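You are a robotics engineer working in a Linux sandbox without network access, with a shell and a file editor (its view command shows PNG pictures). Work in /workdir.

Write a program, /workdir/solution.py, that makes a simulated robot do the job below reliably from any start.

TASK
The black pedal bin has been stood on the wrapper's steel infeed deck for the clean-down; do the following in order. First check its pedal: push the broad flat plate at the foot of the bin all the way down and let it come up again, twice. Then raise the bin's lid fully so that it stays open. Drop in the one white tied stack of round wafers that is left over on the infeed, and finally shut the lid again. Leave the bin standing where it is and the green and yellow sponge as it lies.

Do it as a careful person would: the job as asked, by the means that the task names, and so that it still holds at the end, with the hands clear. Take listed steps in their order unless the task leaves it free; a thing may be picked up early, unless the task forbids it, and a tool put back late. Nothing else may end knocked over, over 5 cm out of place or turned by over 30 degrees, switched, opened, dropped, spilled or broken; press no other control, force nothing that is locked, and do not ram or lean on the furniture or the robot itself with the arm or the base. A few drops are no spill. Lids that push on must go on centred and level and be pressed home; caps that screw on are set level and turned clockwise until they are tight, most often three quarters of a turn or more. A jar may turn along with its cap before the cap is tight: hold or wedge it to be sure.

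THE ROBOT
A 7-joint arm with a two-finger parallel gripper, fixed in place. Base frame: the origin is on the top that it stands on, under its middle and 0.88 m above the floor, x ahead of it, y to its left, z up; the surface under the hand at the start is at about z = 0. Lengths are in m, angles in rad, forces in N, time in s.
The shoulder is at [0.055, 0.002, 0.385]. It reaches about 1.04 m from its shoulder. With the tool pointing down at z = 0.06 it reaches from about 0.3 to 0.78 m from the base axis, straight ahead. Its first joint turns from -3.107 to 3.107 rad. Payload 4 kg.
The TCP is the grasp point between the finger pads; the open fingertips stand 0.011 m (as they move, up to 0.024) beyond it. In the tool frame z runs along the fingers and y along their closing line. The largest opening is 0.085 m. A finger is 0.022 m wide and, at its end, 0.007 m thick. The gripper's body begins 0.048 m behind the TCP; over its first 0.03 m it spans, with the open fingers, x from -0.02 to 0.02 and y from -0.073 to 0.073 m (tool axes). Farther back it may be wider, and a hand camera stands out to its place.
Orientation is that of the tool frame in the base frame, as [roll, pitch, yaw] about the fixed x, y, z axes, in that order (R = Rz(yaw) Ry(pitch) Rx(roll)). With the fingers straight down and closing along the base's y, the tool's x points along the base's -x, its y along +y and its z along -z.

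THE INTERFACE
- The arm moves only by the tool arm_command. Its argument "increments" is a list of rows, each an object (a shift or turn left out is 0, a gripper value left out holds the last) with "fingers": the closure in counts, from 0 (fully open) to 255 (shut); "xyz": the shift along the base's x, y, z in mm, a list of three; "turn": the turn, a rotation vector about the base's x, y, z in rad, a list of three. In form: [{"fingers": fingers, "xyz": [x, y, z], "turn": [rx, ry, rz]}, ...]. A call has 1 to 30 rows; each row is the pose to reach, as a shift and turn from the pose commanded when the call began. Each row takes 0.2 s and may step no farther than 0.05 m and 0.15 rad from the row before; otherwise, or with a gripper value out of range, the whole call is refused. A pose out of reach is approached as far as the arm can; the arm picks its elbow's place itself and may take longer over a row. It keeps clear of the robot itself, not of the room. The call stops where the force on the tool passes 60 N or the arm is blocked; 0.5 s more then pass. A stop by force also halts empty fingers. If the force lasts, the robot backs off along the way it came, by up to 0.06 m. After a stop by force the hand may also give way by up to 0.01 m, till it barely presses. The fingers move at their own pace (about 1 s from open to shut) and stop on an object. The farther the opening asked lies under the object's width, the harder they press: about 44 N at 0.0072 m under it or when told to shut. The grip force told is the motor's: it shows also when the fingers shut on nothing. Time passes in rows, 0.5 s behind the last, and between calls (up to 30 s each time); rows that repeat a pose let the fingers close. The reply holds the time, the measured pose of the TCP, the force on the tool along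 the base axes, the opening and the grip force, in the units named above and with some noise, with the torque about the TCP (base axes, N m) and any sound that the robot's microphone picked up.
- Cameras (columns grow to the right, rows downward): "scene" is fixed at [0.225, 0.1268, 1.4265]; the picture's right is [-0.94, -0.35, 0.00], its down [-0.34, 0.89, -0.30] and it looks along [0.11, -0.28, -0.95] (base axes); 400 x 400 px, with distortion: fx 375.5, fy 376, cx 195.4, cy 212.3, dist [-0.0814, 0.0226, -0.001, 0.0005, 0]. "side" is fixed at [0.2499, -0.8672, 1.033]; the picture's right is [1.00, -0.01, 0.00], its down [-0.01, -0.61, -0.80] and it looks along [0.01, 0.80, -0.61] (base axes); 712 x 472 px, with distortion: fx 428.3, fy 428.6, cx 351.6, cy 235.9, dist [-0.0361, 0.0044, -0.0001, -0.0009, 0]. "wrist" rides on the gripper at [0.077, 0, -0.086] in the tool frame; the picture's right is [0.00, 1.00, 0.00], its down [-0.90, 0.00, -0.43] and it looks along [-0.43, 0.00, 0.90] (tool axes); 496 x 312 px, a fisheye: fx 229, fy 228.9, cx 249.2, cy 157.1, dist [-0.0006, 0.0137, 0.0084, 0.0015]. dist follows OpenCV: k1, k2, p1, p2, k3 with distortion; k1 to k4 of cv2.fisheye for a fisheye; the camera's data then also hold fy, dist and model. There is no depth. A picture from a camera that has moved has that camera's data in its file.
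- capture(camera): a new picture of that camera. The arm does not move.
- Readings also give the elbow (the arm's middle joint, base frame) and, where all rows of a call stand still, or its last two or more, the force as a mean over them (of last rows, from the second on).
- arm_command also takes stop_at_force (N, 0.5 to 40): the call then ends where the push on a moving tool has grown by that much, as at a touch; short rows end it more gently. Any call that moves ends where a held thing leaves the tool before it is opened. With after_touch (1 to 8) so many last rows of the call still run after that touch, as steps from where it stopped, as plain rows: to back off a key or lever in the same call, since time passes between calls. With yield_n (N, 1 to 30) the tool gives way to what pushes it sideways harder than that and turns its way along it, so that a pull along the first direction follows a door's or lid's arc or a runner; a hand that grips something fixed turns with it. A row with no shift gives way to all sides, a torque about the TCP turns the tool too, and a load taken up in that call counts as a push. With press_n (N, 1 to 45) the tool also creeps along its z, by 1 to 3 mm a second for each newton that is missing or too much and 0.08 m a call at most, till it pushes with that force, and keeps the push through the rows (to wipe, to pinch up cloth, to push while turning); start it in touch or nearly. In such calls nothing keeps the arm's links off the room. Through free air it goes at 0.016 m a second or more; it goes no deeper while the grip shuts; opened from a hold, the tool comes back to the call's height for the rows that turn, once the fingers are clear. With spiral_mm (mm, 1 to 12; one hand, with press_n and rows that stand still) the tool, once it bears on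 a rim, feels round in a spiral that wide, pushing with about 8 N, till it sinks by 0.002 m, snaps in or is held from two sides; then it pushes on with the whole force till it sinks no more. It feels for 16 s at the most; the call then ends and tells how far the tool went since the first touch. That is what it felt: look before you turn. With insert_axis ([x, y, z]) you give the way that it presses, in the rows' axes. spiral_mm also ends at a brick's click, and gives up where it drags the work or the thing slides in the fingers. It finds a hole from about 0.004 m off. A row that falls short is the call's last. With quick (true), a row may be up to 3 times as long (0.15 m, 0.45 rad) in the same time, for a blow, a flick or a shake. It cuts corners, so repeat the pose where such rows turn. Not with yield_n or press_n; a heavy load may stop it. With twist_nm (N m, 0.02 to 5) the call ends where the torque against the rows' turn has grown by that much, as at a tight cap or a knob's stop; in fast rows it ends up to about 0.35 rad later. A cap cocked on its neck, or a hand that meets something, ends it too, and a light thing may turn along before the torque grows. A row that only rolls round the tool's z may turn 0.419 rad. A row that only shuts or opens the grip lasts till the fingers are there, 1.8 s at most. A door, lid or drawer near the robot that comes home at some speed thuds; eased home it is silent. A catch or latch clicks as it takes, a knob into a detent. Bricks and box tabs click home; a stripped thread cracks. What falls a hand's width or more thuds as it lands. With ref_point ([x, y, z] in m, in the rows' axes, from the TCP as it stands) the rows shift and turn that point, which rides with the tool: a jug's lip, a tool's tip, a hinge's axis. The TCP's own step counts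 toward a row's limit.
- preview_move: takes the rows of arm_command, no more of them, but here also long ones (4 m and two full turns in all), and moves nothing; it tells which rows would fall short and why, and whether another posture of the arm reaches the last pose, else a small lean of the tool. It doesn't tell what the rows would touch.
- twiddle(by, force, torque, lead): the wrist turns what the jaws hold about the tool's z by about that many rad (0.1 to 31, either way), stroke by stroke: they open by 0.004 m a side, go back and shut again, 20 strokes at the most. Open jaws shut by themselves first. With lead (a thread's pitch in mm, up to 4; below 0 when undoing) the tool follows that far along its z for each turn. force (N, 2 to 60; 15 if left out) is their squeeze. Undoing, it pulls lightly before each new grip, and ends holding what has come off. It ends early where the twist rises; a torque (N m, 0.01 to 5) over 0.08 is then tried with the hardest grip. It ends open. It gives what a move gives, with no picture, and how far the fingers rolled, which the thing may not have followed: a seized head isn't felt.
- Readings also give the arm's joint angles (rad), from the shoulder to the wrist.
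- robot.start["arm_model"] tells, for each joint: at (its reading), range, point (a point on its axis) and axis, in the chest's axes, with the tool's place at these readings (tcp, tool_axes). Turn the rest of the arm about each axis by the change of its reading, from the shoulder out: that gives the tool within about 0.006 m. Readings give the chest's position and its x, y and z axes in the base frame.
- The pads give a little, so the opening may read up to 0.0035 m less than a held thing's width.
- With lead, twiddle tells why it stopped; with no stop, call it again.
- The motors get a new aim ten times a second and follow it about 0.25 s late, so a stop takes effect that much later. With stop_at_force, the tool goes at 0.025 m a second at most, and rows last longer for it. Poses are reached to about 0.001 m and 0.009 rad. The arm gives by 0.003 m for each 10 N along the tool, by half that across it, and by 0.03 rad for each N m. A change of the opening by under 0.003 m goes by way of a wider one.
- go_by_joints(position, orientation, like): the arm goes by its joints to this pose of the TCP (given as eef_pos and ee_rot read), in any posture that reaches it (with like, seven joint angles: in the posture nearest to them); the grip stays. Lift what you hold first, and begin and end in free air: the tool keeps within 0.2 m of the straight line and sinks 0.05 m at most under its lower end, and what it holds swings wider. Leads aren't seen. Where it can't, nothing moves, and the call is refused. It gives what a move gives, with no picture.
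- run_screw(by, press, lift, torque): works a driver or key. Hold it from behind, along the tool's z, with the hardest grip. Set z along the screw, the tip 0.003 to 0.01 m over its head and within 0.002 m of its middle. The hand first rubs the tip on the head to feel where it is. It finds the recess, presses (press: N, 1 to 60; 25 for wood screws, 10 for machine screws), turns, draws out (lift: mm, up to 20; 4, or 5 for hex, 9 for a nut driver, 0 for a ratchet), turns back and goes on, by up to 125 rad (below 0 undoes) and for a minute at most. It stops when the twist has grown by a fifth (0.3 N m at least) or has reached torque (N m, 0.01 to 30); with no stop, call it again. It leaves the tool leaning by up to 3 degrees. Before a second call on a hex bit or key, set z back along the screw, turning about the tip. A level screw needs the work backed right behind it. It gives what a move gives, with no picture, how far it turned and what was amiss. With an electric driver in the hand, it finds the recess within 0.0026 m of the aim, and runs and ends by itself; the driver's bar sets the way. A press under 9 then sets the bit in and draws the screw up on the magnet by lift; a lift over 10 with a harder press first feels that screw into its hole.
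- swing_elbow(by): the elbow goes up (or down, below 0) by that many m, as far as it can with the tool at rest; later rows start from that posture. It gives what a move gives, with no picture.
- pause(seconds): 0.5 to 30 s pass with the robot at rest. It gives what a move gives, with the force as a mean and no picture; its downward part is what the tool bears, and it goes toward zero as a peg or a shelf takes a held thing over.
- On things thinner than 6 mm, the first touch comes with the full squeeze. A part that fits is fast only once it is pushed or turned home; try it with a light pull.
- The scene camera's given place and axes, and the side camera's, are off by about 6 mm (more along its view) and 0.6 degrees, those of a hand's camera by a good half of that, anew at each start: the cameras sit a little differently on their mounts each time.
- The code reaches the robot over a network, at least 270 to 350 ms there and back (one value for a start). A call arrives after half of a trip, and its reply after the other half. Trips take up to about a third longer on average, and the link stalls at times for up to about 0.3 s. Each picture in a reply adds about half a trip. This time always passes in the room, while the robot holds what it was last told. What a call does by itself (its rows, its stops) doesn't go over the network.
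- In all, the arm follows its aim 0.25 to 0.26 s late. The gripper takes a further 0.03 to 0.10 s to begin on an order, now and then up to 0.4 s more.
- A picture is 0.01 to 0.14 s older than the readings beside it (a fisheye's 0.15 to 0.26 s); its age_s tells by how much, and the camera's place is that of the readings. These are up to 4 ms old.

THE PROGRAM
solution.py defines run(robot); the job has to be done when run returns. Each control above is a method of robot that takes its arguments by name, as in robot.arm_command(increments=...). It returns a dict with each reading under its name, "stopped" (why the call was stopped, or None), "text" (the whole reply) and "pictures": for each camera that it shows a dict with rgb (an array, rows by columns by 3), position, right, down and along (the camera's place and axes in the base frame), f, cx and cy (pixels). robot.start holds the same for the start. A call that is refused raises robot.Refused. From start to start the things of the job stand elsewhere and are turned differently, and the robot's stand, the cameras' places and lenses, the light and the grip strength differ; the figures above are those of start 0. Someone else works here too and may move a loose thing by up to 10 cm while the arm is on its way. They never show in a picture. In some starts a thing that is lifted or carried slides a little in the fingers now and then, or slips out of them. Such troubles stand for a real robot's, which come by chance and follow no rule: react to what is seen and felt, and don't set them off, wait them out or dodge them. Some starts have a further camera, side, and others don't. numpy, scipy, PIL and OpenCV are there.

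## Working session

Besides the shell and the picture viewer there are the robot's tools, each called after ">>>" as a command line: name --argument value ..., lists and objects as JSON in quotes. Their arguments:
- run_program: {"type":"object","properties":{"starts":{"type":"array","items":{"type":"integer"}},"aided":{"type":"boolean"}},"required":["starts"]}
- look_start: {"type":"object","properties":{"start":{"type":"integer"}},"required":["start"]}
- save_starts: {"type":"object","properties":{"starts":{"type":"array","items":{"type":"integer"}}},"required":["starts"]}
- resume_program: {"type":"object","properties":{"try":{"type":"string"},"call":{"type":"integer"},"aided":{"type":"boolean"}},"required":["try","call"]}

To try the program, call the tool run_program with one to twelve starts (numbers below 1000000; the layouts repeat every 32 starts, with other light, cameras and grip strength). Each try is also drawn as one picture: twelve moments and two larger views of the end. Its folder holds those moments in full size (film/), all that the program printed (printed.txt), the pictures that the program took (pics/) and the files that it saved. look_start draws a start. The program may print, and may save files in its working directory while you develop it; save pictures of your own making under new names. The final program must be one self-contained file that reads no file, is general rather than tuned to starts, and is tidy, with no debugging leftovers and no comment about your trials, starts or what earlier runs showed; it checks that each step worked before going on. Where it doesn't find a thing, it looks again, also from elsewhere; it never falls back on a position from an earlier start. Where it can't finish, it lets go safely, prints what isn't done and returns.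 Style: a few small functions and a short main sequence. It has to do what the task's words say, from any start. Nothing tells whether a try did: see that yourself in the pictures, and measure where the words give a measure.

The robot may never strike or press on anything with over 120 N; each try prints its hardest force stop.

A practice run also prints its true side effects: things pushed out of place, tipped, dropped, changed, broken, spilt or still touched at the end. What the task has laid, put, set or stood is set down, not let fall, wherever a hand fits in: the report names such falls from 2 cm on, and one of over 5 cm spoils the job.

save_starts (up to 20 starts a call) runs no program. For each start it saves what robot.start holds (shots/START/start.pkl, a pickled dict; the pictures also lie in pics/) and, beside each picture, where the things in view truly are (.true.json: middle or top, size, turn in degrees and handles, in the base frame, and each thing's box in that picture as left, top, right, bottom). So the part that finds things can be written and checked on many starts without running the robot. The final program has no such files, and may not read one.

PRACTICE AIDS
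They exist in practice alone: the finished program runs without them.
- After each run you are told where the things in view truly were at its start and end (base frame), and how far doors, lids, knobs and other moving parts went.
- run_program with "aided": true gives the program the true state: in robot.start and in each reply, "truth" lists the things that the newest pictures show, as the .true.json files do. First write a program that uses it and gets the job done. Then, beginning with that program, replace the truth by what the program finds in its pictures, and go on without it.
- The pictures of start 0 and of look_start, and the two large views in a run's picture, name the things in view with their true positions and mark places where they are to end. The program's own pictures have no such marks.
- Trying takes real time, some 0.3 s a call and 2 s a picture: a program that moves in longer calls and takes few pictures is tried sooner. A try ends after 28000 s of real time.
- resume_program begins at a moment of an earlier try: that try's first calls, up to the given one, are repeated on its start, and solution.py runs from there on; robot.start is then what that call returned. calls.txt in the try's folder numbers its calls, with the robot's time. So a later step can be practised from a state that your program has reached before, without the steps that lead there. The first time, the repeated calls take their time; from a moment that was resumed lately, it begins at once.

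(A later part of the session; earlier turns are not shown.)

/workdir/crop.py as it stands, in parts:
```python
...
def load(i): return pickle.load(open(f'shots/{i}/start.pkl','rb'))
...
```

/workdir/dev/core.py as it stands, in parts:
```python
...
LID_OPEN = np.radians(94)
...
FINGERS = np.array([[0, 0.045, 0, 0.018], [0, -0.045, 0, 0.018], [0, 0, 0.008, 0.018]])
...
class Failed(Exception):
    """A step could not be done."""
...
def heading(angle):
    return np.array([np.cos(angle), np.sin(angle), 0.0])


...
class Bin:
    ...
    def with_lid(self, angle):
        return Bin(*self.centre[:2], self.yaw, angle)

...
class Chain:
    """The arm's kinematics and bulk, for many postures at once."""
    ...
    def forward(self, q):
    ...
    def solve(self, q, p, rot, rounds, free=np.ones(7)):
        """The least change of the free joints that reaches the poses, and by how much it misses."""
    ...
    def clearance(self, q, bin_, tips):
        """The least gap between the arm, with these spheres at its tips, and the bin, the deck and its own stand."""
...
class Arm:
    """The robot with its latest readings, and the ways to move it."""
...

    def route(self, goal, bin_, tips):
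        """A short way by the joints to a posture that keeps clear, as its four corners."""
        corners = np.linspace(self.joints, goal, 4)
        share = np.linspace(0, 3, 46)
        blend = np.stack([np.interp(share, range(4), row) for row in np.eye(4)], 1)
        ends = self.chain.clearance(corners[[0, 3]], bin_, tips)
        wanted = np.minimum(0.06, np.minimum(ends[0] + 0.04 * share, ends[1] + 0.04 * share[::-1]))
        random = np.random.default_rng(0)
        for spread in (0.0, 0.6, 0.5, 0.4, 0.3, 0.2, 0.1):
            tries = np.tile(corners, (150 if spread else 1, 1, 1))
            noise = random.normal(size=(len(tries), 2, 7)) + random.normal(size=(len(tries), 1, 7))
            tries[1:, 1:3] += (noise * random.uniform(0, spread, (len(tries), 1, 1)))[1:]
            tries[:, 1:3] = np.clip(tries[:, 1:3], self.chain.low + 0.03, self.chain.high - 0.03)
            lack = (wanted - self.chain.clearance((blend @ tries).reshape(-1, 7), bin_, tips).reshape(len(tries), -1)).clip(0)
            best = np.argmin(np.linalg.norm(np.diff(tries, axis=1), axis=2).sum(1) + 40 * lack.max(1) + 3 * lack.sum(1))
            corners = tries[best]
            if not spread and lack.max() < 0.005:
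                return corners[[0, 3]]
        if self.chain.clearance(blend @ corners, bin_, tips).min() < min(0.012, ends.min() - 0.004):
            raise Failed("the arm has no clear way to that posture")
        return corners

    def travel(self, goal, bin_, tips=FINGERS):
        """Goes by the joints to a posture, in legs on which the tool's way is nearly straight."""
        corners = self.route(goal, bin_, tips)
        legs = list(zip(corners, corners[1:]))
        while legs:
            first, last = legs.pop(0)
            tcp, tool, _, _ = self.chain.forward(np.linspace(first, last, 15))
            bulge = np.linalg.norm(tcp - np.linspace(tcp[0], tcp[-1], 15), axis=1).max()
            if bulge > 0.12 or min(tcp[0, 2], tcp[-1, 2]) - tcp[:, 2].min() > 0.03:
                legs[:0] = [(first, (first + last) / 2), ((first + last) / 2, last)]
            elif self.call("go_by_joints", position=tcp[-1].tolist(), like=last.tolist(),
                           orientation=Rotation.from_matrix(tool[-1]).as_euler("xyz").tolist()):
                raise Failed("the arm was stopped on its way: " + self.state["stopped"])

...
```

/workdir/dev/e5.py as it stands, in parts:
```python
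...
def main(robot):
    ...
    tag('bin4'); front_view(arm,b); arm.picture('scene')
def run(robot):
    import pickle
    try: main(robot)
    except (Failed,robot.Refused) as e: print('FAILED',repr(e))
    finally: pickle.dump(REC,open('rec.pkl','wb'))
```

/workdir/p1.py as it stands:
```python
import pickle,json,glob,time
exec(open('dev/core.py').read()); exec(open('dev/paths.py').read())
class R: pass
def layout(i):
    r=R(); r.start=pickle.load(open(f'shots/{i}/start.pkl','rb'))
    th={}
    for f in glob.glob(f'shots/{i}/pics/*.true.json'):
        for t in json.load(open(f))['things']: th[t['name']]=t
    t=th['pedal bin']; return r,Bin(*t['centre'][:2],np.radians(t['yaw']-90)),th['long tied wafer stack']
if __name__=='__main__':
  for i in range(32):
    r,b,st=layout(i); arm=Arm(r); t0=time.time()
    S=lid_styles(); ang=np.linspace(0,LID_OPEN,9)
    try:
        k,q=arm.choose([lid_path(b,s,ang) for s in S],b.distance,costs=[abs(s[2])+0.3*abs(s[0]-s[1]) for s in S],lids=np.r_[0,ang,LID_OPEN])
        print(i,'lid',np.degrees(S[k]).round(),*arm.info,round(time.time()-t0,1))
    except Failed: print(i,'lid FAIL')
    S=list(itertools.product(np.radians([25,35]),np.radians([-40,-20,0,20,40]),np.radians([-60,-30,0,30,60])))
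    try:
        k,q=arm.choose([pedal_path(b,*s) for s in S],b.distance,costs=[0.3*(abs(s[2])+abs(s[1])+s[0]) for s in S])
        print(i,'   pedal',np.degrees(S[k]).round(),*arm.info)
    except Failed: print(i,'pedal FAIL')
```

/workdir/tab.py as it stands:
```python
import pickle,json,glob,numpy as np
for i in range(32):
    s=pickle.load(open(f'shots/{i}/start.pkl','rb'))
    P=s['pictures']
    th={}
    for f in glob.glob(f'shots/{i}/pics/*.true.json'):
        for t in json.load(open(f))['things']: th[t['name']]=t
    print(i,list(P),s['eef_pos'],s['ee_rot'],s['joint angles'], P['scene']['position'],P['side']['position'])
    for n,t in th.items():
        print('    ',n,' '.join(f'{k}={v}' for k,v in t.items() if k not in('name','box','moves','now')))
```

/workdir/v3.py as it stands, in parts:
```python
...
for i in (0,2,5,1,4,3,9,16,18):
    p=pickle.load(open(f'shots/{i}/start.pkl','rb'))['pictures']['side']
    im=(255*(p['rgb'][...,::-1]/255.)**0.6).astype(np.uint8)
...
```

```bash
cd /workdir && cat > p4.py <<'E'
from p1 import *
r,b,st=layout(0); arm=Arm(r); bo=b.with_lid(LID_OPEN)
print(b.centre,np.degrees(b.yaw))
q0=np.array([-1.95, -0.61, 0.0, 2.07, -0.87, 1.57, -0.18]); q1=np.array([0.06, 0.7, -0.0, 1.61, -0.73, 0.6, 1.57])
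arm.state=dict(arm.state); arm.state['joint angles']=q0
Q=np.linspace(q0,q1,16)
print(arm.chain.clearance(Q,bo,FINGERS).round(3))
tcp,tool,pts,_=arm.chain.forward(Q)
for a,p in zip(tcp,pts): print(a.round(2),p[3].round(2),p[5].round(2))
print(arm.chain.low,arm.chain.high)
E
python p4.py; grep -n -i "left\|slip\|lost\|== " runs/007_start18/printed.txt | cut -c1-200
```

```text
[ 0.328 -0.235  0.   ] -153.0
[ 0.036  0.015 -0.008 -0.033 -0.033 -0.01   0.021 -0.019 -0.034 -0.04
 -0.055 -0.055 -0.059 -0.027  0.008  0.048]
[ 0.25 -0.18  0.57] [0.14 0.23 0.73] [ 0.03 -0.07  0.76]
[ 0.26 -0.19  0.57] [0.11 0.21 0.75] [ 0.04 -0.1   0.77]
[ 0.27 -0.2   0.56] [0.07 0.18 0.77] [ 0.05 -0.14  0.77]
[ 0.29 -0.21  0.56] [0.05 0.14 0.78] [ 0.06 -0.17  0.76]
[ 0.32 -0.22  0.55] [0.04 0.11 0.79] [ 0.09 -0.2   0.76]
[ 0.35 -0.23  0.53] [0.03 0.07 0.8 ] [ 0.13 -0.23  0.75]
[ 0.39 -0.22  0.51] [0.04 0.03 0.8 ] [ 0.17 -0.25  0.73]
[ 0.43 -0.21  0.49] [ 0.06 -0.    0.81] [ 0.22 -0.26  0.72]
[ 0.47 -0.2   0.47] [ 0.08 -0.03  0.8 ] [ 0.27 -0.26  0.7 ]
[ 0.52 -0.17  0.44] [ 0.11 -0.05  0.8 ] [ 0.33 -0.25  0.68]
[ 0.55 -0.13  0.41] [ 0.15 -0.07  0.79] [ 0.38 -0.22  0.65]
[ 0.59 -0.09  0.38] [ 0.19 -0.07  0.78] [ 0.43 -0.19  0.63]
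[ 0.62 -0.04  0.34] [ 0.23 -0.06  0.77] [ 0.48 -0.15  0.6 ]
[0.64 0.02 0.31] [ 0.27 -0.05  0.75] [ 0.52 -0.1   0.56]
[0.65 0.09 0.27] [ 0.3  -0.02  0.73] [ 0.54 -0.03  0.53]
[0.66 0.15 0.23] [0.33 0.01 0.71] [0.56 0.03 0.5 ]
[-3.05433 -2.19911 -3.05433  0.03491 -3.05433 -2.04204 -3.05433] [3.05433 2.19911 3.05433 2.53073 3.05433 2.04204 3.05433]
1:== bin1
8:== bin2
13:== pedal
32:== bin3
39:== raise
54:== lid1
62:== stack1
65:== stack2
75:== stack3
88:== inside
91:== lid2
99:== shut
112:== bin4
```

```bash
cd /workdir && sed -n '/== stack1/,/== lid2/p' runs/007_start18/printed.txt | cut -c1-230; python tab.py
```

```text
== stack1
  truth scene {'pedal': -0.0, 'pedal bin lid': 94.0, 'long tied wafer stack': [0.899, 0.132, 0.037], 'pedal bin': [0.391, 0.338, 0.173]}
  truth side {'pedal': -0.0, 'pedal bin lid': 94.0, 'long tied wafer stack': [0.899, 0.132, 0.037], 'pedal bin': [0.391, 0.338, 0.173]}
== stack2
  choose (0.74, 0.123, [0.2, 0.99, 0.0, 0.99, 0.15, 0.63, -0.3], [0.2, 0.99, 0.0, 0.99, 0.15, 0.63, -0.3])
go_by_ t 130.6 p [0.8198, 0.1076, 0.5827] F [0.3, 0.6, 0.3] gap 0.0849 0.1 q [0.0, 0.45, -0.01, 1.51, 1.06, -0.36, -0.21] dq 0.02   
go_by_ t 134.4 p [0.8481, 0.1295, 0.2229] F [0.2, 0.8, -0.3] gap 0.0849 0.1 q [0.2, 0.99, 0.0, 0.99, 0.15, 0.62, -0.3] dq 0.00   
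pause t 135.8 p [0.8483, 0.1291, 0.2234] F [0.2, 0.0, -0.2] gap 0.0849 0.2 q [0.2, 0.99, 0.0, 0.99, 0.15, 0.62, -0.3]    
  truth wrist {'pedal': -0.0, 'pedal bin lid': 94.0, 'long tied wafer stack': [0.899, 0.132, 0.037], 'pedal bin': [0.391, 0.338, 0.173]}
{'name': 'long tied wafer stack', 'centre': [0.899, 0.132, 0.037], 'size': [0.088, 0.074, 0.074], 'yaw': 34.0, 'tilt': 0, 'foot_top_z': [0.0, 0.074]}
  choose (0.44, 0.042, [0.1, 1.14, -0.0, 1.02, -0.27, 0.46, 0.75], [0.11, 1.16, 0.03, 0.93, -0.27, 0.53, 0.72])
go_by_ t 140.4 p [0.8514, 0.1152, 0.1195] F [-1.1, -0.1, 0.0] gap 0.0849 0.1 q [0.09, 1.14, -0.02, 1.02, -0.23, 0.46, 0.72] dq 0.04   
[-9.         30.         57.29577951]
== stack3
pause t 141.8 p [0.8514, 0.1155, 0.1197] F [-0.3, -1.8, 0.3] gap 0.0849 0.0 q [0.09, 1.14, -0.02, 1.02, -0.23, 0.46, 0.72]    
  truth wrist {'pedal': -0.0, 'pedal bin lid': 94.0, 'long tied wafer stack': [0.899, 0.132, 0.037], 'pedal bin': [0.391, 0.338, 0.173]}
arm_co t 146.8 p [0.8961, 0.1318, 0.0422] F [0.6, -0.4, -0.9] gap 0.0849 0.1 q [0.12, 1.39, 0.0, 0.68, -0.22, 0.55, 0.68]    
arm_co t 148.7 p [0.8968, 0.1311, 0.0429] F [0.6, 0.1, 0.2] gap 0.075 36.1 q [0.11, 1.4, 0.0, 0.68, -0.22, 0.55, 0.69]    
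arm_co t 151.0 p [0.8646, 0.1206, 0.1327] F [-0.5, -0.2, -1.8] gap 0.075 35.9 q [0.1, 1.15, -0.01, 0.94, -0.21, 0.52, 0.69]    
  choose (0.57, 0.035, [0.8, 0.34, -0.0, 1.33, -0.0, 1.47, -0.09], [0.8, 0.43, -0.0, 1.63, 0.0, 1.08, -0.09])
go_by_ t 155.0 p [0.6075, 0.0969, 0.4384] F [-1.1, 0.8, -1.2] gap 0.075 36.2 q [0.34, 0.51, 0.11, 1.1, 0.14, 1.42, 0.24] dq 0.02   
go_by_ t 157.3 p [0.3885, 0.0917, 0.5551] F [0.9, -0.2, -1.2] gap 0.075 36.9 q [0.48, 0.01, 0.07, 1.39, 0.16, 1.66, -0.09] dq 0.04   
go_by_ t 159.9 p [0.3738, 0.3268, 0.4403] F [0.3, -0.5, -1.0] gap 0.075 36.0 q [0.76, 0.34, -0.06, 1.33, 0.02, 1.47, -0.11] dq 0.06   
arm_co t 163.6 p [0.3738, 0.329, 0.31] F [-0.5, -0.9, -0.3] gap 0.075 36.2 q [0.78, 0.44, -0.03, 1.62, 0.01, 1.09, -0.1]    
arm_co t 164.8 p [0.3738, 0.329, 0.3111] F [0.2, 0.1, 0.5] gap 0.0852 0.1 q [0.78, 0.44, -0.03, 1.62, 0.01, 1.09, -0.1]   thud 
arm_co t 167.4 p [0.3733, 0.3261, 0.4411] F [0.3, 0.2, 0.0] gap 0.0852 0.0 q [0.78, 0.34, -0.04, 1.33, 0.01, 1.47, -0.1]    
== inside
pause t 168.7 p [0.3732, 0.3261, 0.4408] F [-0.5, -0.4, 0.5] gap 0.0852 0.1 q [0.78, 0.34, -0.04, 1.33, 0.01, 1.47, -0.1]    
  truth wrist {'pedal': -0.0, 'pedal bin lid': 94.0, 'long tied wafer stack': [0.331, 0.325, 0.061], 'pedal bin': [0.391, 0.338, 0.173]}
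== lid2
0 ['scene', 'wrist', 'side'] [0.3722, 0.0004, 0.4892] [-3.142, 0.002, -3.141] [-1.946, -0.476, -1.244, 1.573, -0.456, 1.716, -2.475] [0.225  0.1268 1.4265] [ 0.2499 -0.8672  1.033 ]
     pedal centre=[0.194, -0.302, 0.039] handles=[[0.192, -0.304, 0.044]] axis=[0.45, -0.89, 0.0] pivot=[0.413, -0.192, 0.036] shut_open=[0.0, 6.0]
     pedal bin lid centre=[0.327, -0.235, 0.363] handles=[[0.206, -0.297, 0.351]] axis=[-0.45, 0.89, 0.0] pivot=[0.44, -0.178, 0.349] shut_open=[0.0, 94.0]
     long tied wafer stack centre=[0.689, 0.188, 0.037] size=[0.088, 0.074, 0.074] yaw=-5.0 tilt=0 foot_top_z=[0.0, 0.074]
     pedal bin centre=[0.328, -0.235, 0.173] size=[0.25, 0.25, 0.345] yaw=-63.0 tilt=0 foot_top_z=[0.0, 0.345]
1 ['scene', 'wrist', 'side'] [0.3666, -0.0644, 0.4893] [-3.141, 0.0, -3.142] [-0.304, 0.0, -0.091, 1.592, 0.0, 1.55, -2.929] [ 0.5379 -0.0636  1.3888] [ 1.2419 -0.064   1.0312]
     pedal centre=[0.604, -0.003, 0.039] handles=[[0.604, -0.006, 0.044]] axis=[1.0, -0.01, 0.0] pivot=[0.606, 0.242, 0.036] shut_open=[0.0, 6.0]
     pedal bin lid centre=[0.605, 0.146, 0.363] handles=[[0.604, 0.01, 0.351]] axis=[-1.0, 0.01, 0.0] pivot=[0.606, 0.272, 0.349] shut_open=[0.0, 94.0]
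     long tied wafer stack centre=[0.342, 0.596, 0.037] size=[0.088, 0.074, 0.074] yaw=-15.0 tilt=0 foot_top_z=[0.0, 0.074]
     pedal bin centre=[0.605, 0.147, 0.173] size=[0.25, 0.25, 0.345] yaw=-1.0 tilt=0 foot_top_z=[0.0, 0.345]
2 ['scene', 'wrist', 'side'] [0.3725, -0.0103, 0.4892] [-3.141, 0.002, -3.14] [-2.011, -0.522, -1.208, 1.573, -0.494, 1.747, -2.382] [0.2507 0.1416 1.4044] [0.4557 0.7368 0.947 ]
     pedal centre=[0.41, 0.143, 0.039] handles=[[0.408, 0.145, 0.044]] axis=[-0.53, -0.85, 0.0] pivot=[0.617, 0.012, 0.036] shut_open=[0.0, 6.0]
     pedal bin lid centre=[0.536, 0.064, 0.363] handles=[[0.421, 0.136, 0.351]] axis=[0.53, 0.85, 0.0] pivot=[0.643, -0.004, 0.349] shut_open=[0.0, 94.0]
     long tied wafer stack centre=[0.721, -0.503, 0.037] size=[0.088, 0.074, 0.074] yaw=16.0 tilt=0 foot_top_z=[0.0, 0.074]
     pedal bin centre=[0.537, 0.063, 0.173] size=[0.25, 0.25, 0.345] yaw=-122.0 tilt=0 foot_top_z=[0.0, 0.345]
3 ['scene', 'wrist', 'side'] [0.37, -0.0417, 0.4893] [-3.14, 0.0, 3.141] [1.88, -0.688, 1.08, 1.621, 0.62, 1.834, 2.41] [ 0.5327 -0.0479  1.4006] [-0.2234  0.4165  1.2288]
     pedal centre=[0.165, 0.463, 0.039] handles=[[0.162, 0.463, 0.044]] axis=[0.14, -0.99, 0.0] pivot=[0.408, 0.497, 0.036] shut_open=[0.0, 6.0]
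     pedal bin lid centre=[0.313, 0.484, 0.363] handles=[[0.178, 0.465, 0.351]] axis=[-0.14, 0.99, 0.0] pivot=[0.438, 0.501, 0.349] shut_open=[0.0, 94.0]
     long tied wafer stack centre=[0.788, 0.175, 0.037] size=[0.088, 0.074, 0.074] yaw=86.0 tilt=0 foot_top_z=[0.0, 0.074]
     pedal bin centre=[0.314, 0.484, 0.173] size=[0.25, 0.25, 0.345] yaw=-82.0 tilt=0 foot_top_z=[0.0, 0.345]
4 ['scene', 'wrist', 'side'] [0.3715, 0.0186, 0.4893] [3.141, 0.0, 3.141] [1.918, -0.515, 1.196, 1.625, 0.482, 1.703, 2.44] [ 0.4706 -0.0603  1.4202] [ 0.1947 -0.6122  1.2255]
     pedal centre=[0.348, -0.311, 0.039] handles=[[0.345, -0.311, 0.044]] axis=[0.15, -0.99, 0.0] pivot=[0.59, -0.274, 0.036] shut_open=[0.0, 6.0]
     pedal bin lid centre=[0.495, -0.289, 0.363] handles=[[0.361, -0.309, 0.351]] axis=[-0.15, 0.99, 0.0] pivot=[0.62, -0.27, 0.349] shut_open=[0.0, 94.0]
     long tied wafer stack centre=[0.678, 0.168, 0.037] size=[0.088, 0.074, 0.074] yaw=98.0 tilt=0 foot_top_z=[0.0, 0.074]
     pedal bin centre=[0.496, -0.288, 0.173] size=[0.25, 0.25, 0.345] yaw=-81.0 tilt=0 foot_top_z=[0.0, 0.345]
5 ['scene', 'wrist', 'side'] [0.3604, -0.0898, 0.4891] [3.141, 0.001, -3.142] [-0.223, -0.003, 0.072, 1.595, 0.0, 1.55, -2.847] [0.2342 0.3738 1.3868] [-0.0239  0.857   1.0257]
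     pedal centre=[0.277, 0.423, 0.039] handles=[[0.274, 0.423, 0.044]] axis=[0.18, -0.98, 0.0] pivot=[0.518, 0.468, 0.036] shut_open=[0.0, 6.0]
     pedal bin lid centre=[0.424, 0.45, 0.363] handles=[[0.29, 0.426, 0.351]] axis=[-0.18, 0.98, 0.0] pivot=[0.548, 0.473, 0.349] shut_open=[0.0, 94.0]
     long tied wafer stack centre=[0.799, 0.168, 0.037] size=[0.088, 0.074, 0.074] yaw=107.0 tilt=0 foot_top_z=[0.0, 0.074]
     pedal bin centre=[0.425, 0.45, 0.173] size=[0.25, 0.25, 0.345] yaw=-80.0 tilt=0 foot_top_z=[0.0, 0.345]
6 ['scene', 'wrist', 'side'] [0.371, 0.0254, 0.4892] [-3.141, 0.0, 3.141] [1.937, -0.511, 1.197, 1.625, 0.478, 1.702, 2.421] [ 0.4318 -0.1391  1.3674] [ 0.9659 -0.4509  0.9868]
     pedal centre=[0.459, -0.125, 0.039] handles=[[0.457, -0.128, 0.044]] axis=[0.79, -0.62, 0.0] pivot=[0.609, 0.068, 0.036] shut_open=[0.0, 6.0]
     pedal bin lid centre=[0.55, -0.008, 0.363] handles=[[0.467, -0.115, 0.351]] axis=[-0.79, 0.62, 0.0] pivot=[0.628, 0.092, 0.349] shut_open=[0.0, 94.0]
     long tied wafer stack centre=[0.441, 0.536, 0.037] size=[0.088, 0.074, 0.074] yaw=-7.0 tilt=0 foot_top_z=[0.0, 0.074]
     pedal bin centre=[0.551, -0.007, 0.173] size=[0.25, 0.25, 0.345] yaw=-38.0 tilt=0 foot_top_z=[0.0, 0.345]
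7 ['scene', 'wrist', 'side'] [0.3659, 0.0583, 0.4894] [-3.142, 0.0, 3.141] [-0.993, 0.503, -1.84, 1.574, 0.487, 1.696, 2.327] [ 0.6784 -0.1165  1.3952] [ 1.2118 -0.3205  1.0127]
     pedal centre=[0.754, -0.046, 0.039] handles=[[0.755, -0.049, 0.044]] axis=[0.96, 0.28, 0.0] pivot=[0.685, 0.189, 0.036] shut_open=[0.0, 6.0]
     pedal bin lid centre=[0.712, 0.097, 0.363] handles=[[0.751, -0.033, 0.351]] axis=[-0.96, -0.28, 0.0] pivot=[0.677, 0.218, 0.349] shut_open=[0.0, 94.0]
     long tied wafer stack centre=[0.381, 0.584, 0.037] size=[0.088, 0.074, 0.074] yaw=-121.0 tilt=0 foot_top_z=[0.0, 0.074]
     pedal bin centre=[0.712, 0.098, 0.173] size=[0.25, 0.25, 0.345] yaw=16.0 tilt=0 foot_top_z=[0.0, 0.345]
8 ['scene', 'wrist', 'side'] [0.3691, 0.0389, 0.4894] [-3.141, 0.0, -3.142] [-1.082, 0.461, -1.803, 1.573, 0.45, 1.672, 2.443] [0.5202 0.0908 1.3907] [ 1.086  -0.6896  1.2597]
     pedal centre=[0.657, -0.08, 0.039] handles=[[0.656, -0.083, 0.044]] axis=[0.93, -0.38, 0.0] pivot=[0.75, 0.147, 0.036] shut_open=[0.0, 6.0]
     pedal bin lid centre=[0.714, 0.058, 0.363] handles=[[0.662, -0.068, 0.351]] axis=[-0.93, 0.38, 0.0] pivot=[0.761, 0.175, 0.349] shut_open=[0.0, 94.0]
     long tied wafer stack centre=[0.586, 0.519, 0.037] size=[0.088, 0.074, 0.074] yaw=-31.0 tilt=0 foot_top_z=[0.0, 0.074]
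     pedal bin centre=[0.714, 0.059, 0.173] size=[0.25, 0.25, 0.345] yaw=-22.0 tilt=0 foot_top_z=[0.0, 0.345]
9 ['scene', 'wrist', 'side'] [0.3672, -0.0626, 0.4894] [-3.14, 0.002, -3.14] [-2.285, -0.667, -1.086, 1.573, -0.609, 1.861, -2.032] [ 0.0378 -0.1444  1.4163] [0.7941 0.1976 1.0854]
     pedal centre=[0.412, -0.136, 0.039] handles=[[0.411, -0.133, 0.044]] axis=[-0.96, -0.27, 0.0] pivot=[0.477, -0.372, 0.036] shut_open=[0.0, 6.0]
     pedal bin lid centre=[0.452, -0.28, 0.363] handles=[[0.415, -0.149, 0.351]] axis=[0.96, 0.27, 0.0] pivot=[0.485, -0.401, 0.349] shut_open=[0.0, 94.0]
     long tied wafer stack centre=[0.18, -0.776, 0.037] size=[0.088, 0.074, 0.074] yaw=144.0 tilt=0 foot_top_z=[0.0, 0.074]
     pedal bin centre=[0.452, -0.281, 0.173] size=[0.25, 0.25, 0.345] yaw=-164.0 tilt=0 foot_top_z=[0.0, 0.345]
10 ['scene', 'wrist', 'side'] [0.3709, 0.0227, 0.4893] [-3.141, 0.0, -3.141] [-1.129, 0.468, -1.808, 1.573, 0.457, 1.676, 2.487] [0.3197 0.0112 1.3956] [ 0.996  -0.2663  1.2164]
     pedal centre=[0.656, -0.147, 0.039] handles=[[0.656, -0.15, 0.044]] axis=[1.0, 0.05, 0.0] pivot=[0.645, 0.098, 0.036] shut_open=[0.0, 6.0]
     pedal bin lid centre=[0.649, 0.002, 0.363] handles=[[0.655, -0.134, 0.351]] axis=[-1.0, -0.05, 0.0] pivot=[0.643, 0.128, 0.349] shut_open=[0.0, 94.0]
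     long tied wafer stack centre=[0.495, 0.576, 0.037] size=[0.088, 0.074, 0.074] yaw=151.0 tilt=0 foot_top_z=[0.0, 0.074]
     pedal bin centre=[0.649, 0.003, 0.173] size=[0.25, 0.25, 0.345] yaw=3.0 tilt=0 foot_top_z=[0.0, 0.345]
11 ['scene', 'wrist', 'side'] [0.3665, 0.0556, 0.4893] [3.141, 0.002, 3.141] [-1.778, -0.499, -1.222, 1.574, -0.475, 1.73, -2.623] [0.3612 0.1272 1.4258] [ 0.7019 -0.6542  1.4051]
     pedal centre=[0.445, -0.073, 0.039] handles=[[0.443, -0.075, 0.044]] axis=[0.71, -0.7, 0.0] pivot=[0.617, 0.102, 0.036] shut_open=[0.0, 6.0]
     pedal bin lid centre=[0.549, 0.033, 0.363] handles=[[0.454, -0.064, 0.351]] axis=[-0.71, 0.7, 0.0] pivot=[0.638, 0.123, 0.349] shut_open=[0.0, 94.0]
     long tied wafer stack centre=[0.398, 0.596, 0.037] size=[0.088, 0.074, 0.074] yaw=147.0 tilt=0 foot_top_z=[0.0, 0.074]
     pedal bin centre=[0.55, 0.034, 0.173] size=[0.25, 0.25, 0.345] yaw=-45.0 tilt=0 foot_top_z=[0.0, 0.345]
12 ['scene', 'wrist', 'side'] [0.3689, 0.0405, 0.4892] [-3.141, 0.0, -3.142] [-1.077, 0.461, -1.803, 1.573, 0.45, 1.672, 2.438] [0.4696 0.2519 1.4516] [ 1.3953 -0.0673  1.0257]
     pedal centre=[0.767, -0.088, 0.039] handles=[[0.768, -0.091, 0.044]] axis=[0.95, 0.31, 0.0] pivot=[0.692, 0.145, 0.036] shut_open=[0.0, 6.0]
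     pedal bin lid centre=[0.721, 0.054, 0.363] handles=[[0.763, -0.075, 0.351]] axis=[-0.95, -0.31, 0.0] pivot=[0.683, 0.174, 0.349] shut_open=[0.0, 94.0]
     long tied wafer stack centre=[0.458, 0.578, 0.037] size=[0.088, 0.074, 0.074] yaw=-36.0 tilt=0 foot_top_z=[0.0, 0.074]
     pedal bin centre=[0.721, 0.055, 0.173] size=[0.25, 0.25, 0.345] yaw=18.0 tilt=0 foot_top_z=[0.0, 0.345]
13 ['scene', 'wrist', 'side'] [0.364, 0.0662, 0.4895] [3.142, 0.0, -3.141] [2.169, -0.628, 1.119, 1.625, 0.571, 1.784, 2.138] [ 0.4399 -0.1268  1.3715] [ 0.8766 -0.6302  1.3815]
     pedal centre=[0.535, -0.08, 0.039] handles=[[0.536, -0.083, 0.044]] axis=[1.0, 0.06, 0.0] pivot=[0.522, 0.165, 0.036] shut_open=[0.0, 6.0]
     pedal bin lid centre=[0.527, 0.069, 0.363] handles=[[0.535, -0.067, 0.351]] axis=[-1.0, -0.06, 0.0] pivot=[0.52, 0.195, 0.349] shut_open=[0.0, 94.0]
     long tied wafer stack centre=[0.378, 0.612, 0.037] size=[0.088, 0.074, 0.074] yaw=82.0 tilt=0 foot_top_z=[0.0, 0.074]
     pedal bin centre=[0.527, 0.07, 0.173] size=[0.25, 0.25, 0.345] yaw=3.0 tilt=0 foot_top_z=[0.0, 0.345]
14 ['scene', 'wrist', 'side'] [0.3563, 0.0933, 0.4893] [3.142, 0.0, 3.141] [0.384, -0.01, 0.082, 1.604, 0.0, 1.55, 2.84] [ 2.0000e-04 -2.9560e-01  1.4397e+00] [ 1.2522 -0.2494  1.3992]
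     pedal centre=[0.549, -0.186, 0.039] handles=[[0.55, -0.183, 0.044]] axis=[-0.94, 0.34, 0.0] pivot=[0.466, -0.417, 0.036] shut_open=[0.0, 6.0]
     pedal bin lid centre=[0.499, -0.326, 0.363] handles=[[0.545, -0.198, 0.351]] axis=[0.94, -0.34, 0.0] pivot=[0.456, -0.445, 0.349] shut_open=[0.0, 94.0]
     long tied wafer stack centre=[0.151, -0.812, 0.037] size=[0.088, 0.074, 0.074] yaw=45.0 tilt=0 foot_top_z=[0.0, 0.074]
     pedal bin centre=[0.499, -0.327, 0.173] size=[0.25, 0.25, 0.345] yaw=160.0 tilt=0 foot_top_z=[0.0, 0.345]
15 ['scene', 'wrist', 'side'] [0.3678, -0.0575, 0.4892] [-3.142, 0.0, -3.141] [-0.286, 0.0, -0.098, 1.592, 0.0, 1.55, -2.953] [ 0.5433 -0.0775  1.3934] [0.763  0.8103 1.2406]
     pedal centre=[0.548, -0.017, 0.039] handles=[[0.548, -0.02, 0.044]] axis=[1.0, 0.05, 0.0] pivot=[0.536, 0.228, 0.036] shut_open=[0.0, 6.0]
     pedal bin lid centre=[0.541, 0.132, 0.363] handles=[[0.548, -0.004, 0.351]] axis=[-1.0, -0.05, 0.0] pivot=[0.535, 0.258, 0.349] shut_open=[0.0, 94.0]
     long tied wafer stack centre=[0.225, 0.607, 0.037] size=[0.088, 0.074, 0.074] yaw=45.0 tilt=0 foot_top_z=[0.0, 0.074]
     pedal bin centre=[0.541, 0.133, 0.173] size=[0.25, 0.25, 0.345] yaw=3.0 tilt=0 foot_top_z=[0.0, 0.345]
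16 ['scene', 'wrist', 'side'] [0.3691, 0.0392, 0.4894] [3.141, 0.0, -3.141] [-1.073, 0.473, -1.813, 1.573, 0.463, 1.679, 2.426] [0.4135 0.1212 1.407 ] [0.1806 0.9762 0.9817]
     pedal centre=[0.343, 0.39, 0.039] handles=[[0.34, 0.389, 0.044]] axis=[0.34, -0.94, 0.0] pivot=[0.574, 0.473, 0.036] shut_open=[0.0, 6.0]
     pedal bin lid centre=[0.483, 0.44, 0.363] handles=[[0.355, 0.394, 0.351]] axis=[-0.34, 0.94, 0.0] pivot=[0.602, 0.483, 0.349] shut_open=[0.0, 94.0]
     long tied wafer stack centre=[0.88, 0.171, 0.037] size=[0.088, 0.074, 0.074] yaw=39.0 tilt=0 foot_top_z=[0.0, 0.074]
     pedal bin centre=[0.484, 0.441, 0.173] size=[0.25, 0.25, 0.345] yaw=-70.0 tilt=0 foot_top_z=[0.0, 0.345]
17 ['scene', 'wrist', 'side'] [0.3674, 0.0503, 0.4891] [3.141, 0.0, -3.141] [2.08, -0.585, 1.148, 1.625, 0.539, 1.752, 2.246] [ 0.6438 -0.0585  1.4035] [1.1754 0.2036 1.2423]
     pedal centre=[0.681, -0.072, 0.039] handles=[[0.681, -0.075, 0.044]] axis=[0.99, 0.11, 0.0] pivot=[0.653, 0.171, 0.036] shut_open=[0.0, 6.0]
     pedal bin lid centre=[0.664, 0.076, 0.363] handles=[[0.679, -0.059, 0.351]] axis=[-0.99, -0.11, 0.0] pivot=[0.65, 0.201, 0.349] shut_open=[0.0, 94.0]
     long tied wafer stack centre=[0.395, 0.542, 0.037] size=[0.088, 0.074, 0.074] yaw=-123.0 tilt=0 foot_top_z=[0.0, 0.074]
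     pedal bin centre=[0.664, 0.077, 0.173] size=[0.25, 0.25, 0.345] yaw=6.0 tilt=0 foot_top_z=[0.0, 0.345]
18 ['scene', 'wrist', 'side'] [0.3715, 0.0204, 0.4895] [3.141, 0.002, 3.142] [-1.92, -0.536, -1.194, 1.574, -0.504, 1.756, -2.463] [ 0.6597 -0.1651  1.3933] [0.3311 0.7316 1.2697]
     pedal centre=[0.253, 0.276, 0.039] handles=[[0.251, 0.275, 0.044]] axis=[0.42, -0.91, 0.0] pivot=[0.476, 0.378, 0.036] shut_open=[0.0, 6.0]
     pedal bin lid centre=[0.389, 0.338, 0.363] handles=[[0.265, 0.281, 0.351]] axis=[-0.42, 0.91, 0.0] pivot=[0.503, 0.391, 0.349] shut_open=[0.0, 94.0]
     long tied wafer stack centre=[0.899, 0.132, 0.037] size=[0.088, 0.074, 0.074] yaw=34.0 tilt=0 foot_top_z=[0.0, 0.074]
     pedal bin centre=[0.39, 0.339, 0.173] size=[0.25, 0.25, 0.345] yaw=-65.0 tilt=0 foot_top_z=[0.0, 0.345]
19 ['scene', 'wrist', 'side'] [0.369, -0.0497, 0.4894] [-3.141, 0.0, -3.142] [-1.321, 0.522, -1.847, 1.569, 0.504, 1.709, 2.651] [0.396  0.1635 1.4333] [ 0.7464 -0.4798  1.0289]
     pedal centre=[0.551, 0.013, 0.039] handles=[[0.551, 0.01, 0.044]] axis=[1.0, 0.04, 0.0] pivot=[0.541, 0.258, 0.036] shut_open=[0.0, 6.0]
     pedal bin lid centre=[0.545, 0.162, 0.363] handles=[[0.55, 0.026, 0.351]] axis=[-1.0, -0.04, 0.0] pivot=[0.54, 0.288, 0.349] shut_open=[0.0, 94.0]
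     long tied wafer stack centre=[0.275, 0.565, 0.037] size=[0.088, 0.074, 0.074] yaw=81.0 tilt=0 foot_top_z=[0.0, 0.074]
     pedal bin centre=[0.545, 0.163, 0.173] size=[0.25, 0.25, 0.345] yaw=2.0 tilt=0 foot_top_z=[0.0, 0.345]
20 ['scene', 'wrist', 'side'] [0.3722, -0.0025, 0.4893] [3.141, 0.0, 3.142] [-2.133, -0.719, -1.037, 1.574, -0.644, 1.909, -2.157] [ 0.2088 -0.1279  1.3733] [ 0.3948 -0.7764  1.1656]
     pedal centre=[0.348, -0.389, 0.039] handles=[[0.346, -0.391, 0.044]] axis=[0.82, -0.58, 0.0] pivot=[0.489, -0.188, 0.038] shut_open=[0.0, 6.0]
     pedal bin lid centre=[0.432, -0.269, 0.364] handles=[[0.353, -0.38, 0.351]] axis=[-0.82, 0.58, 0.0] pivot=[0.504, -0.166, 0.351] shut_open=[0.0, 94.0]
     long tied wafer stack centre=[0.695, 0.081, 0.037] size=[0.088, 0.074, 0.074] yaw=72.0 tilt=0 foot_top_z=[0.0, 0.074]
     pedal bin centre=[0.433, -0.267, 0.173] size=[0.25, 0.25, 0.345] yaw=-35.0 tilt=0 foot_top_z=[0.0, 0.347]
21 ['scene', 'wrist', 'side'] [0.3707, 0.0253, 0.4893] [3.141, 0.0, 3.142] [-1.126, 0.459, -1.799, 1.573, 0.449, 1.67, 2.491] [0.2656 0.0648 1.3874] [-0.452   0.5192  1.3063]
     pedal centre=[0.291, 0.356, 0.039] handles=[[0.288, 0.356, 0.044]] axis=[-0.02, -1.0, 0.0] pivot=[0.536, 0.35, 0.036] shut_open=[0.0, 6.0]
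     pedal bin lid centre=[0.44, 0.352, 0.363] handles=[[0.304, 0.355, 0.351]] axis=[0.02, 1.0, 0.0] pivot=[0.566, 0.349, 0.349] shut_open=[0.0, 94.0]
     long tied wafer stack centre=[0.862, 0.151, 0.037] size=[0.088, 0.074, 0.074] yaw=165.0 tilt=0 foot_top_z=[0.0, 0.074]
     pedal bin centre=[0.441, 0.352, 0.173] size=[0.25, 0.25, 0.345] yaw=-91.0 tilt=0 foot_top_z=[0.0, 0.345]
22 ['scene', 'wrist', 'side'] [0.372, -0.0232, 0.4896] [-3.141, 0.0, 3.141] [-1.377, 0.272, -1.63, 1.569, 0.272, 1.588, 2.89] [ 0.7726 -0.5148  1.3937] [ 0.0206 -0.7185  1.0972]
     pedal centre=[0.499, -0.545, 0.039] handles=[[0.498, -0.547, 0.044]] axis=[0.94, -0.34, 0.0] pivot=[0.583, -0.315, 0.036] shut_open=[0.0, 6.0]
     pedal bin lid centre=[0.55, -0.405, 0.363] handles=[[0.504, -0.532, 0.351]] axis=[-0.94, 0.34, 0.0] pivot=[0.594, -0.286, 0.349] shut_open=[0.0, 94.0]
     long tied wafer stack centre=[0.707, 0.156, 0.037] size=[0.088, 0.074, 0.074] yaw=-80.0 tilt=0 foot_top_z=[0.0, 0.074]
     pedal bin centre=[0.551, -0.404, 0.173] size=[0.25, 0.25, 0.345] yaw=-20.0 tilt=0 foot_top_z=[0.0, 0.345]
23 ['scene', 'wrist', 'side'] [0.3628, -0.0822, 0.4894] [-3.141, 0.0, 3.141] [-0.262, -0.002, 0.007, 1.593, 0.0, 1.55, -2.873] [ 0.0908 -0.2756  1.4003] [ 0.7409 -0.0636  1.2207]
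     pedal centre=[0.515, -0.227, 0.039] handles=[[0.516, -0.224, 0.044]] axis=[-0.97, 0.26, 0.0] pivot=[0.452, -0.464, 0.036] shut_open=[0.0, 6.0]
     pedal bin lid centre=[0.477, -0.371, 0.363] handles=[[0.512, -0.239, 0.351]] axis=[0.97, -0.26, 0.0] pivot=[0.445, -0.493, 0.349] shut_open=[0.0, 94.0]
     long tied wafer stack centre=[0.153, -0.801, 0.037] size=[0.088, 0.074, 0.074] yaw=18.0 tilt=0 foot_top_z=[0.0, 0.074]
     pedal bin centre=[0.477, -0.372, 0.173] size=[0.25, 0.25, 0.345] yaw=165.0 tilt=0 foot_top_z=[0.0, 0.345]
24 ['scene', 'wrist', 'side'] [0.3663, 0.0571, 0.4893] [3.141, 0.002, -3.14] [-1.775, -0.501, -1.22, 1.574, -0.476, 1.731, -2.625] [ 0.5449 -0.072   1.367 ] [1.4029 0.066  1.4301]
     pedal centre=[0.641, -0.065, 0.039] handles=[[0.642, -0.068, 0.044]] axis=[0.95, 0.3, 0.0] pivot=[0.566, 0.169, 0.036] shut_open=[0.0, 6.0]
     pedal bin lid centre=[0.595, 0.077, 0.363] handles=[[0.637, -0.053, 0.351]] axis=[-0.95, -0.3, 0.0] pivot=[0.557, 0.197, 0.349] shut_open=[0.0, 94.0]
     long tied wafer stack centre=[0.477, 0.564, 0.037] size=[0.088, 0.074, 0.074] yaw=106.0 tilt=0 foot_top_z=[0.0, 0.074]
     pedal bin centre=[0.595, 0.078, 0.173] size=[0.25, 0.25, 0.345] yaw=18.0 tilt=0 foot_top_z=[0.0, 0.345]
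25 ['scene', 'wrist', 'side'] [0.3671, 0.0525, 0.4891] [-3.141, 0.0, -3.141] [2.084, -0.583, 1.152, 1.625, 0.536, 1.749, 2.243] [ 0.7045 -0.0957  1.3638] [ 1.3991 -0.2464  1.2994]
     pedal centre=[0.544, -0.096, 0.039] handles=[[0.544, -0.099, 0.044]] axis=[1.0, 0.07, 0.0] pivot=[0.528, 0.149, 0.036] shut_open=[0.0, 6.0]
     pedal bin lid centre=[0.534, 0.053, 0.363] handles=[[0.543, -0.083, 0.351]] axis=[-1.0, -0.07, 0.0] pivot=[0.525, 0.179, 0.349] shut_open=[0.0, 94.0]
     long tied wafer stack centre=[0.331, 0.549, 0.037] size=[0.088, 0.074, 0.074] yaw=-24.0 tilt=0 foot_top_z=[0.0, 0.074]
     pedal bin centre=[0.534, 0.054, 0.173] size=[0.25, 0.25, 0.345] yaw=4.0 tilt=0 foot_top_z=[0.0, 0.345]
26 ['scene', 'wrist', 'side'] [0.3631, -0.0802, 0.4892] [-3.141, 0.0, 3.142] [-0.267, -0.002, -0.003, 1.593, 0.0, 1.55, -2.878] [0.334  0.1834 1.4444] [ 0.8172 -0.377   1.1667]
     pedal centre=[0.647, -0.03, 0.039] handles=[[0.648, -0.033, 0.044]] axis=[0.93, 0.38, 0.0] pivot=[0.554, 0.197, 0.036] shut_open=[0.0, 6.0]
     pedal bin lid centre=[0.59, 0.108, 0.363] handles=[[0.642, -0.018, 0.351]] axis=[-0.93, -0.38, 0.0] pivot=[0.543, 0.225, 0.349] shut_open=[0.0, 94.0]
     long tied wafer stack centre=[0.311, 0.577, 0.037] size=[0.088, 0.074, 0.074] yaw=-19.0 tilt=0 foot_top_z=[0.0, 0.074]
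     pedal bin centre=[0.59, 0.109, 0.173] size=[0.25, 0.25, 0.345] yaw=22.0 tilt=0 foot_top_z=[0.0, 0.345]
27 ['scene', 'wrist', 'side'] [0.3705, -0.0399, 0.4892] [3.142, 0.0, -3.141] [1.742, -0.525, 1.194, 1.621, 0.49, 1.71, 2.616] [0.2209 0.2332 1.4174] [ 0.7588 -0.2941  1.208 ]
     pedal centre=[0.515, 0.022, 0.039] handles=[[0.514, 0.019, 0.044]] axis=[0.98, -0.2, 0.0] pivot=[0.563, 0.262, 0.038] shut_open=[0.0, 6.0]
     pedal bin lid centre=[0.544, 0.165, 0.364] handles=[[0.517, 0.032, 0.351]] axis=[-0.98, 0.2, 0.0] pivot=[0.568, 0.289, 0.351] shut_open=[0.0, 94.0]
     long tied wafer stack centre=[0.311, 0.628, 0.037] size=[0.088, 0.074, 0.074] yaw=-86.0 tilt=0 foot_top_z=[0.0, 0.074]
     pedal bin centre=[0.544, 0.168, 0.173] size=[0.25, 0.25, 0.345] yaw=-11.0 tilt=0 foot_top_z=[0.0, 0.347]
28 ['scene', 'wrist', 'side'] [0.3673, -0.0611, 0.4892] [3.141, 0.0, -3.141] [1.724, -0.581, 1.161, 1.621, 0.538, 1.749, 2.613] [0.2635 0.2178 1.3883] [1.2781 0.0929 1.0521]
     pedal centre=[0.527, 0.014, 0.039] handles=[[0.525, 0.012, 0.044]] axis=[0.86, -0.5, 0.0] pivot=[0.65, 0.226, 0.036] shut_open=[0.0, 6.0]
     pedal bin lid centre=[0.601, 0.143, 0.363] handles=[[0.533, 0.026, 0.351]] axis=[-0.86, 0.5, 0.0] pivot=[0.665, 0.252, 0.349] shut_open=[0.0, 94.0]
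     long tied wafer stack centre=[0.406, 0.592, 0.037] size=[0.088, 0.074, 0.074] yaw=-49.0 tilt=0 foot_top_z=[0.0, 0.074]
     pedal bin centre=[0.602, 0.144, 0.173] size=[0.25, 0.25, 0.345] yaw=-30.0 tilt=0 foot_top_z=[0.0, 0.345]
29 ['scene', 'wrist', 'side'] [0.3722, -0.0148, 0.4894] [-3.141, 0.0, 3.142] [-1.351, 0.276, -1.634, 1.569, 0.276, 1.588, 2.861] [0.1631 0.1458 1.3814] [0.7396 0.5089 1.1216]
     pedal centre=[0.38, 0.15, 0.039] handles=[[0.378, 0.152, 0.044]] axis=[-0.7, -0.71, 0.0] pivot=[0.555, -0.022, 0.036] shut_open=[0.0, 6.0]
     pedal bin lid centre=[0.486, 0.046, 0.363] handles=[[0.389, 0.141, 0.351]] axis=[0.7, 0.71, 0.0] pivot=[0.576, -0.043, 0.349] shut_open=[0.0, 94.0]
     long tied wafer stack centre=[0.619, -0.492, 0.037] size=[0.088, 0.074, 0.074] yaw=83.0 tilt=0 foot_top_z=[0.0, 0.074]
     pedal bin centre=[0.487, 0.045, 0.173] size=[0.25, 0.25, 0.345] yaw=-135.0 tilt=0 foot_top_z=[0.0, 0.345]
30 ['scene', 'wrist', 'side'] [0.3667, 0.0553, 0.4892] [-3.141, 0.002, -3.14] [-1.778, -0.499, -1.223, 1.574, -0.473, 1.73, -2.621] [0.4761 0.1173 1.4056] [ 0.9646 -0.1923  1.2192]
     pedal centre=[0.552, -0.03, 0.039] handles=[[0.55, -0.032, 0.044]] axis=[0.6, -0.8, 0.0] pivot=[0.748, 0.117, 0.036] shut_open=[0.0, 6.0]
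     pedal bin lid centre=[0.671, 0.059, 0.363] handles=[[0.562, -0.022, 0.351]] axis=[-0.6, 0.8, 0.0] pivot=[0.772, 0.135, 0.349] shut_open=[0.0, 94.0]
     long tied wafer stack centre=[0.55, 0.578, 0.037] size=[0.088, 0.074, 0.074] yaw=-15.0 tilt=0 foot_top_z=[0.0, 0.074]
     pedal bin centre=[0.672, 0.06, 0.173] size=[0.25, 0.25, 0.345] yaw=-53.0 tilt=0 foot_top_z=[0.0, 0.345]
31 ['scene', 'wrist', 'side'] [0.3718, -0.0257, 0.4894] [-3.142, 0.0, -3.142] [-1.384, 0.272, -1.63, 1.569, 0.272, 1.588, 2.897] [ 0.5451 -0.4554  1.3849] [ 0.4792 -1.11    1.368 ]
     pedal centre=[0.314, -0.434, 0.039] handles=[[0.312, -0.437, 0.044]] axis=[0.86, -0.5, 0.0] pivot=[0.438, -0.223, 0.036] shut_open=[0.0, 6.0]
     pedal bin lid centre=[0.389, -0.306, 0.363] handles=[[0.32, -0.423, 0.351]] axis=[-0.86, 0.5, 0.0] pivot=[0.453, -0.197, 0.349] shut_open=[0.0, 94.0]
     long tied wafer stack centre=[0.712, 0.139, 0.037] size=[0.088, 0.074, 0.074] yaw=-137.0 tilt=0 foot_top_z=[0.0, 0.074]
     pedal bin centre=[0.39, -0.305, 0.173] size=[0.25, 0.25, 0.345] yaw=-30.0 tilt=0 foot_top_z=[0.0, 0.345]
```

```bash
cd /workdir && python - <<'E'
s=open('dev/core.py').read()
old=s[s.index("    def route(self"):s.index("    def travel(self")]
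new='''    def route(self, goal, bin_, tips):
        """A short way by the joints to a posture that keeps clear, as its corners."""
        straight = np.linspace(self.joints, goal, 4)
        raised = straight[[0, 0, 3, 3]]
        raised[1:3, 1:4] = 0.1, 0.0, 0.9
        share = np.linspace(0, 3, 46)
        blend = np.stack([np.interp(share, range(4), row) for row in np.eye(4)], 1)
        ends = self.chain.clearance(straight[[0, 3]], bin_, tips)
        wanted = np.minimum(0.06, np.minimum(ends[0] + 0.03 * share, ends[1] + 0.03 * share[::-1]))
        if (wanted - self.chain.clearance(blend @ straight, bin_, tips)).max() < 0.005:
            return straight[[0, 3]]
        seeds, random = np.array([straight, raised]), np.random.default_rng(0)
        for spread in 0.7 * 0.85 ** np.arange(20):
            noise = random.normal(size=(120, 2, 7)) + random.normal(size=(120, 1, 7))
            tries = np.concatenate([seeds, seeds[random.integers(len(seeds), size=120)]])
            tries[len(seeds):, 1:3] += noise * random.uniform(0, spread, (120, 1, 1))
            tries[:, 1:3] = np.clip(tries[:, 1:3], self.chain.low + 0.03, self.chain.high - 0.03)
            gaps = self.chain.clearance((blend @ tries).reshape(-1, 7), bin_, tips).reshape(len(tries), -1)
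            lack = (wanted - gaps).clip(0)
            order = np.argsort(np.linalg.norm(np.diff(tries, axis=1), axis=2).sum(1) + 80 * lack.max(1) + 3 * lack.sum(1))
            seeds = tries[order[:4]]
            if spread < 0.3 and lack[order[0]].max() < 0.01:
                break
        if gaps[order[0]].min() < min(0.012, ends.min() - 0.004):
            raise Failed("the arm has no clear way to that posture")
        return seeds[0]

'''
open('dev/core.py','w').write(s.replace(old,new))
E
cat > mock.py <<'E'
import pickle,json,glob,time,sys,io,contextlib
exec(open('dev/core.py').read()); exec(open('dev/paths.py').read())
class Refused(Exception): pass
class Mock:
    Refused=Refused
    def __init__(s,i,rng=None):
        s.start=pickle.load(open(f'shots/{i}/start.pkl','rb')); s.chain=Chain(s.start); s.q=np.array(s.start['joint angles'])
        th={}
        for f in glob.glob(f'shots/{i}/pics/*.true.json'):
            for t in json.load(open(f))['things']: th[t['name']]=t
        if rng is not None:
            a=rng.uniform(0,6.28); d=rng.uniform(0,0.1); t=th['long tied wafer stack']
            t['centre']=(np.array(t['centre'])+d*heading(a)).tolist(); t['yaw']=rng.uniform(-180,180)
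        s.th=list(th.values()); s.start['truth']=s.th; s.t=0; s.legs=0
    def rep(s):
        p,r,_,_=s.chain.forward(s.q[None])
        return dict(t=s.t,eef_pos=p[0].tolist(),ee_rot=Rotation.from_matrix(r[0]).as_euler('xyz').tolist(),stopped=None,ft_force=[0,0,0],finger_gap=0.075,grasp_force=0,truth=s.th,pictures=dict(wrist=0,scene=0,side=0),**{'joint angles':s.q.tolist()})
    def arm_command(s,increments,**k):
        p,r,_,_=s.chain.forward(s.q[None])
        for row in increments:
            if 'xyz' in row: s.q=s.chain.solve(s.q[None],p+np.array(row['xyz'])/1000,Rotation.from_rotvec(row['turn']).as_matrix()@r,3)[0][0]
        return s.rep()
    def go_by_joints(s,position,orientation,like): s.t+=np.abs(s.q-like).max(); s.legs+=1; s.q=np.array(like); return s.rep()
    def pause(s,seconds): return s.rep()
    def capture(s,camera): return s.rep()
exec(open('dev/dbg.py').read()); exec(open('dev/e5.py').read())
if __name__=='__main__':
  for i in range(int(sys.argv[1]),32,int(sys.argv[2])):
    r=Mock(i,np.random.default_rng(i+int(sys.argv[3])) if len(sys.argv)>3 else None); t0=time.time(); out=io.StringIO(); REC.clear()
    with contextlib.redirect_stdout(out):
        try: main(r)
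        except Failed as e: print('FAILED',e)
    L=out.getvalue().split('\n'); tg=''; F=[]
    for l in L:
        if l.startswith('=='): tg=l
        if 'FAILED' in l: F.append(tg+l[25:])
    print(i,round(time.time()-t0),round(r.t,1),r.legs,F,flush=True)
E
export OMP_NUM_THREADS=1 OPENBLAS_NUM_THREADS=1; (python mock.py 0 2 > /tmp/a.txt & python mock.py 1 2 > /tmp/b.txt; wait); cat /tmp/a.txt /tmp/b.txt | sort -n
```

```text
0 7 22.7 36 []
1 7 14.5 28 []
2 5 21.5 34 []
3 7 20.8 34 []
4 7 21.0 32 []
5 7 28.3 38 []
6 5 18.5 32 []
7 5 14.2 30 []
8 5 17.6 30 []
9 6 22.5 36 []
10 5 16.1 30 []
11 6 20.9 36 []
12 5 15.6 30 []
13 5 18.9 34 []
14 5 16.6 28 []
15 5 16.5 29 []
16 5 23.0 32 []
17 5 14.5 30 []
18 5 29.6 37 []
19 7 20.9 33 []
20 6 21.5 32 []
21 6 24.3 37 []
22 5 14.6 28 []
23 5 17.2 28 []
24 7 17.6 33 []
25 6 15.4 33 []
26 6 15.2 29 []
27 8 19.9 31 []
28 5 15.2 28 []
29 4 18.5 25 []
30 5 24.6 35 []
31 5 16.1 28 []
```

```bash
cd /workdir && python - <<'E'
s=open('dev/e5.py').read()
s=s[:s.index('def run(robot)')]+'''def run(robot):
    import pickle,contextlib
    with open('log.txt','w') as f, contextlib.redirect_stdout(f):
        try: main(robot)
        except (Failed,robot.Refused) as e: print('FAILED',repr(e))
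        finally: pickle.dump(REC,open('rec.pkl','wb'))
    print(*[l[:150] for l in open('log.txt') if 'FAILED' in l])
'''
open('dev/e5.py','w').write(s)
E
cat dev/core.py dev/paths.py dev/dbg.py dev/e5.py > solution.py
```

```text
(no output)
```

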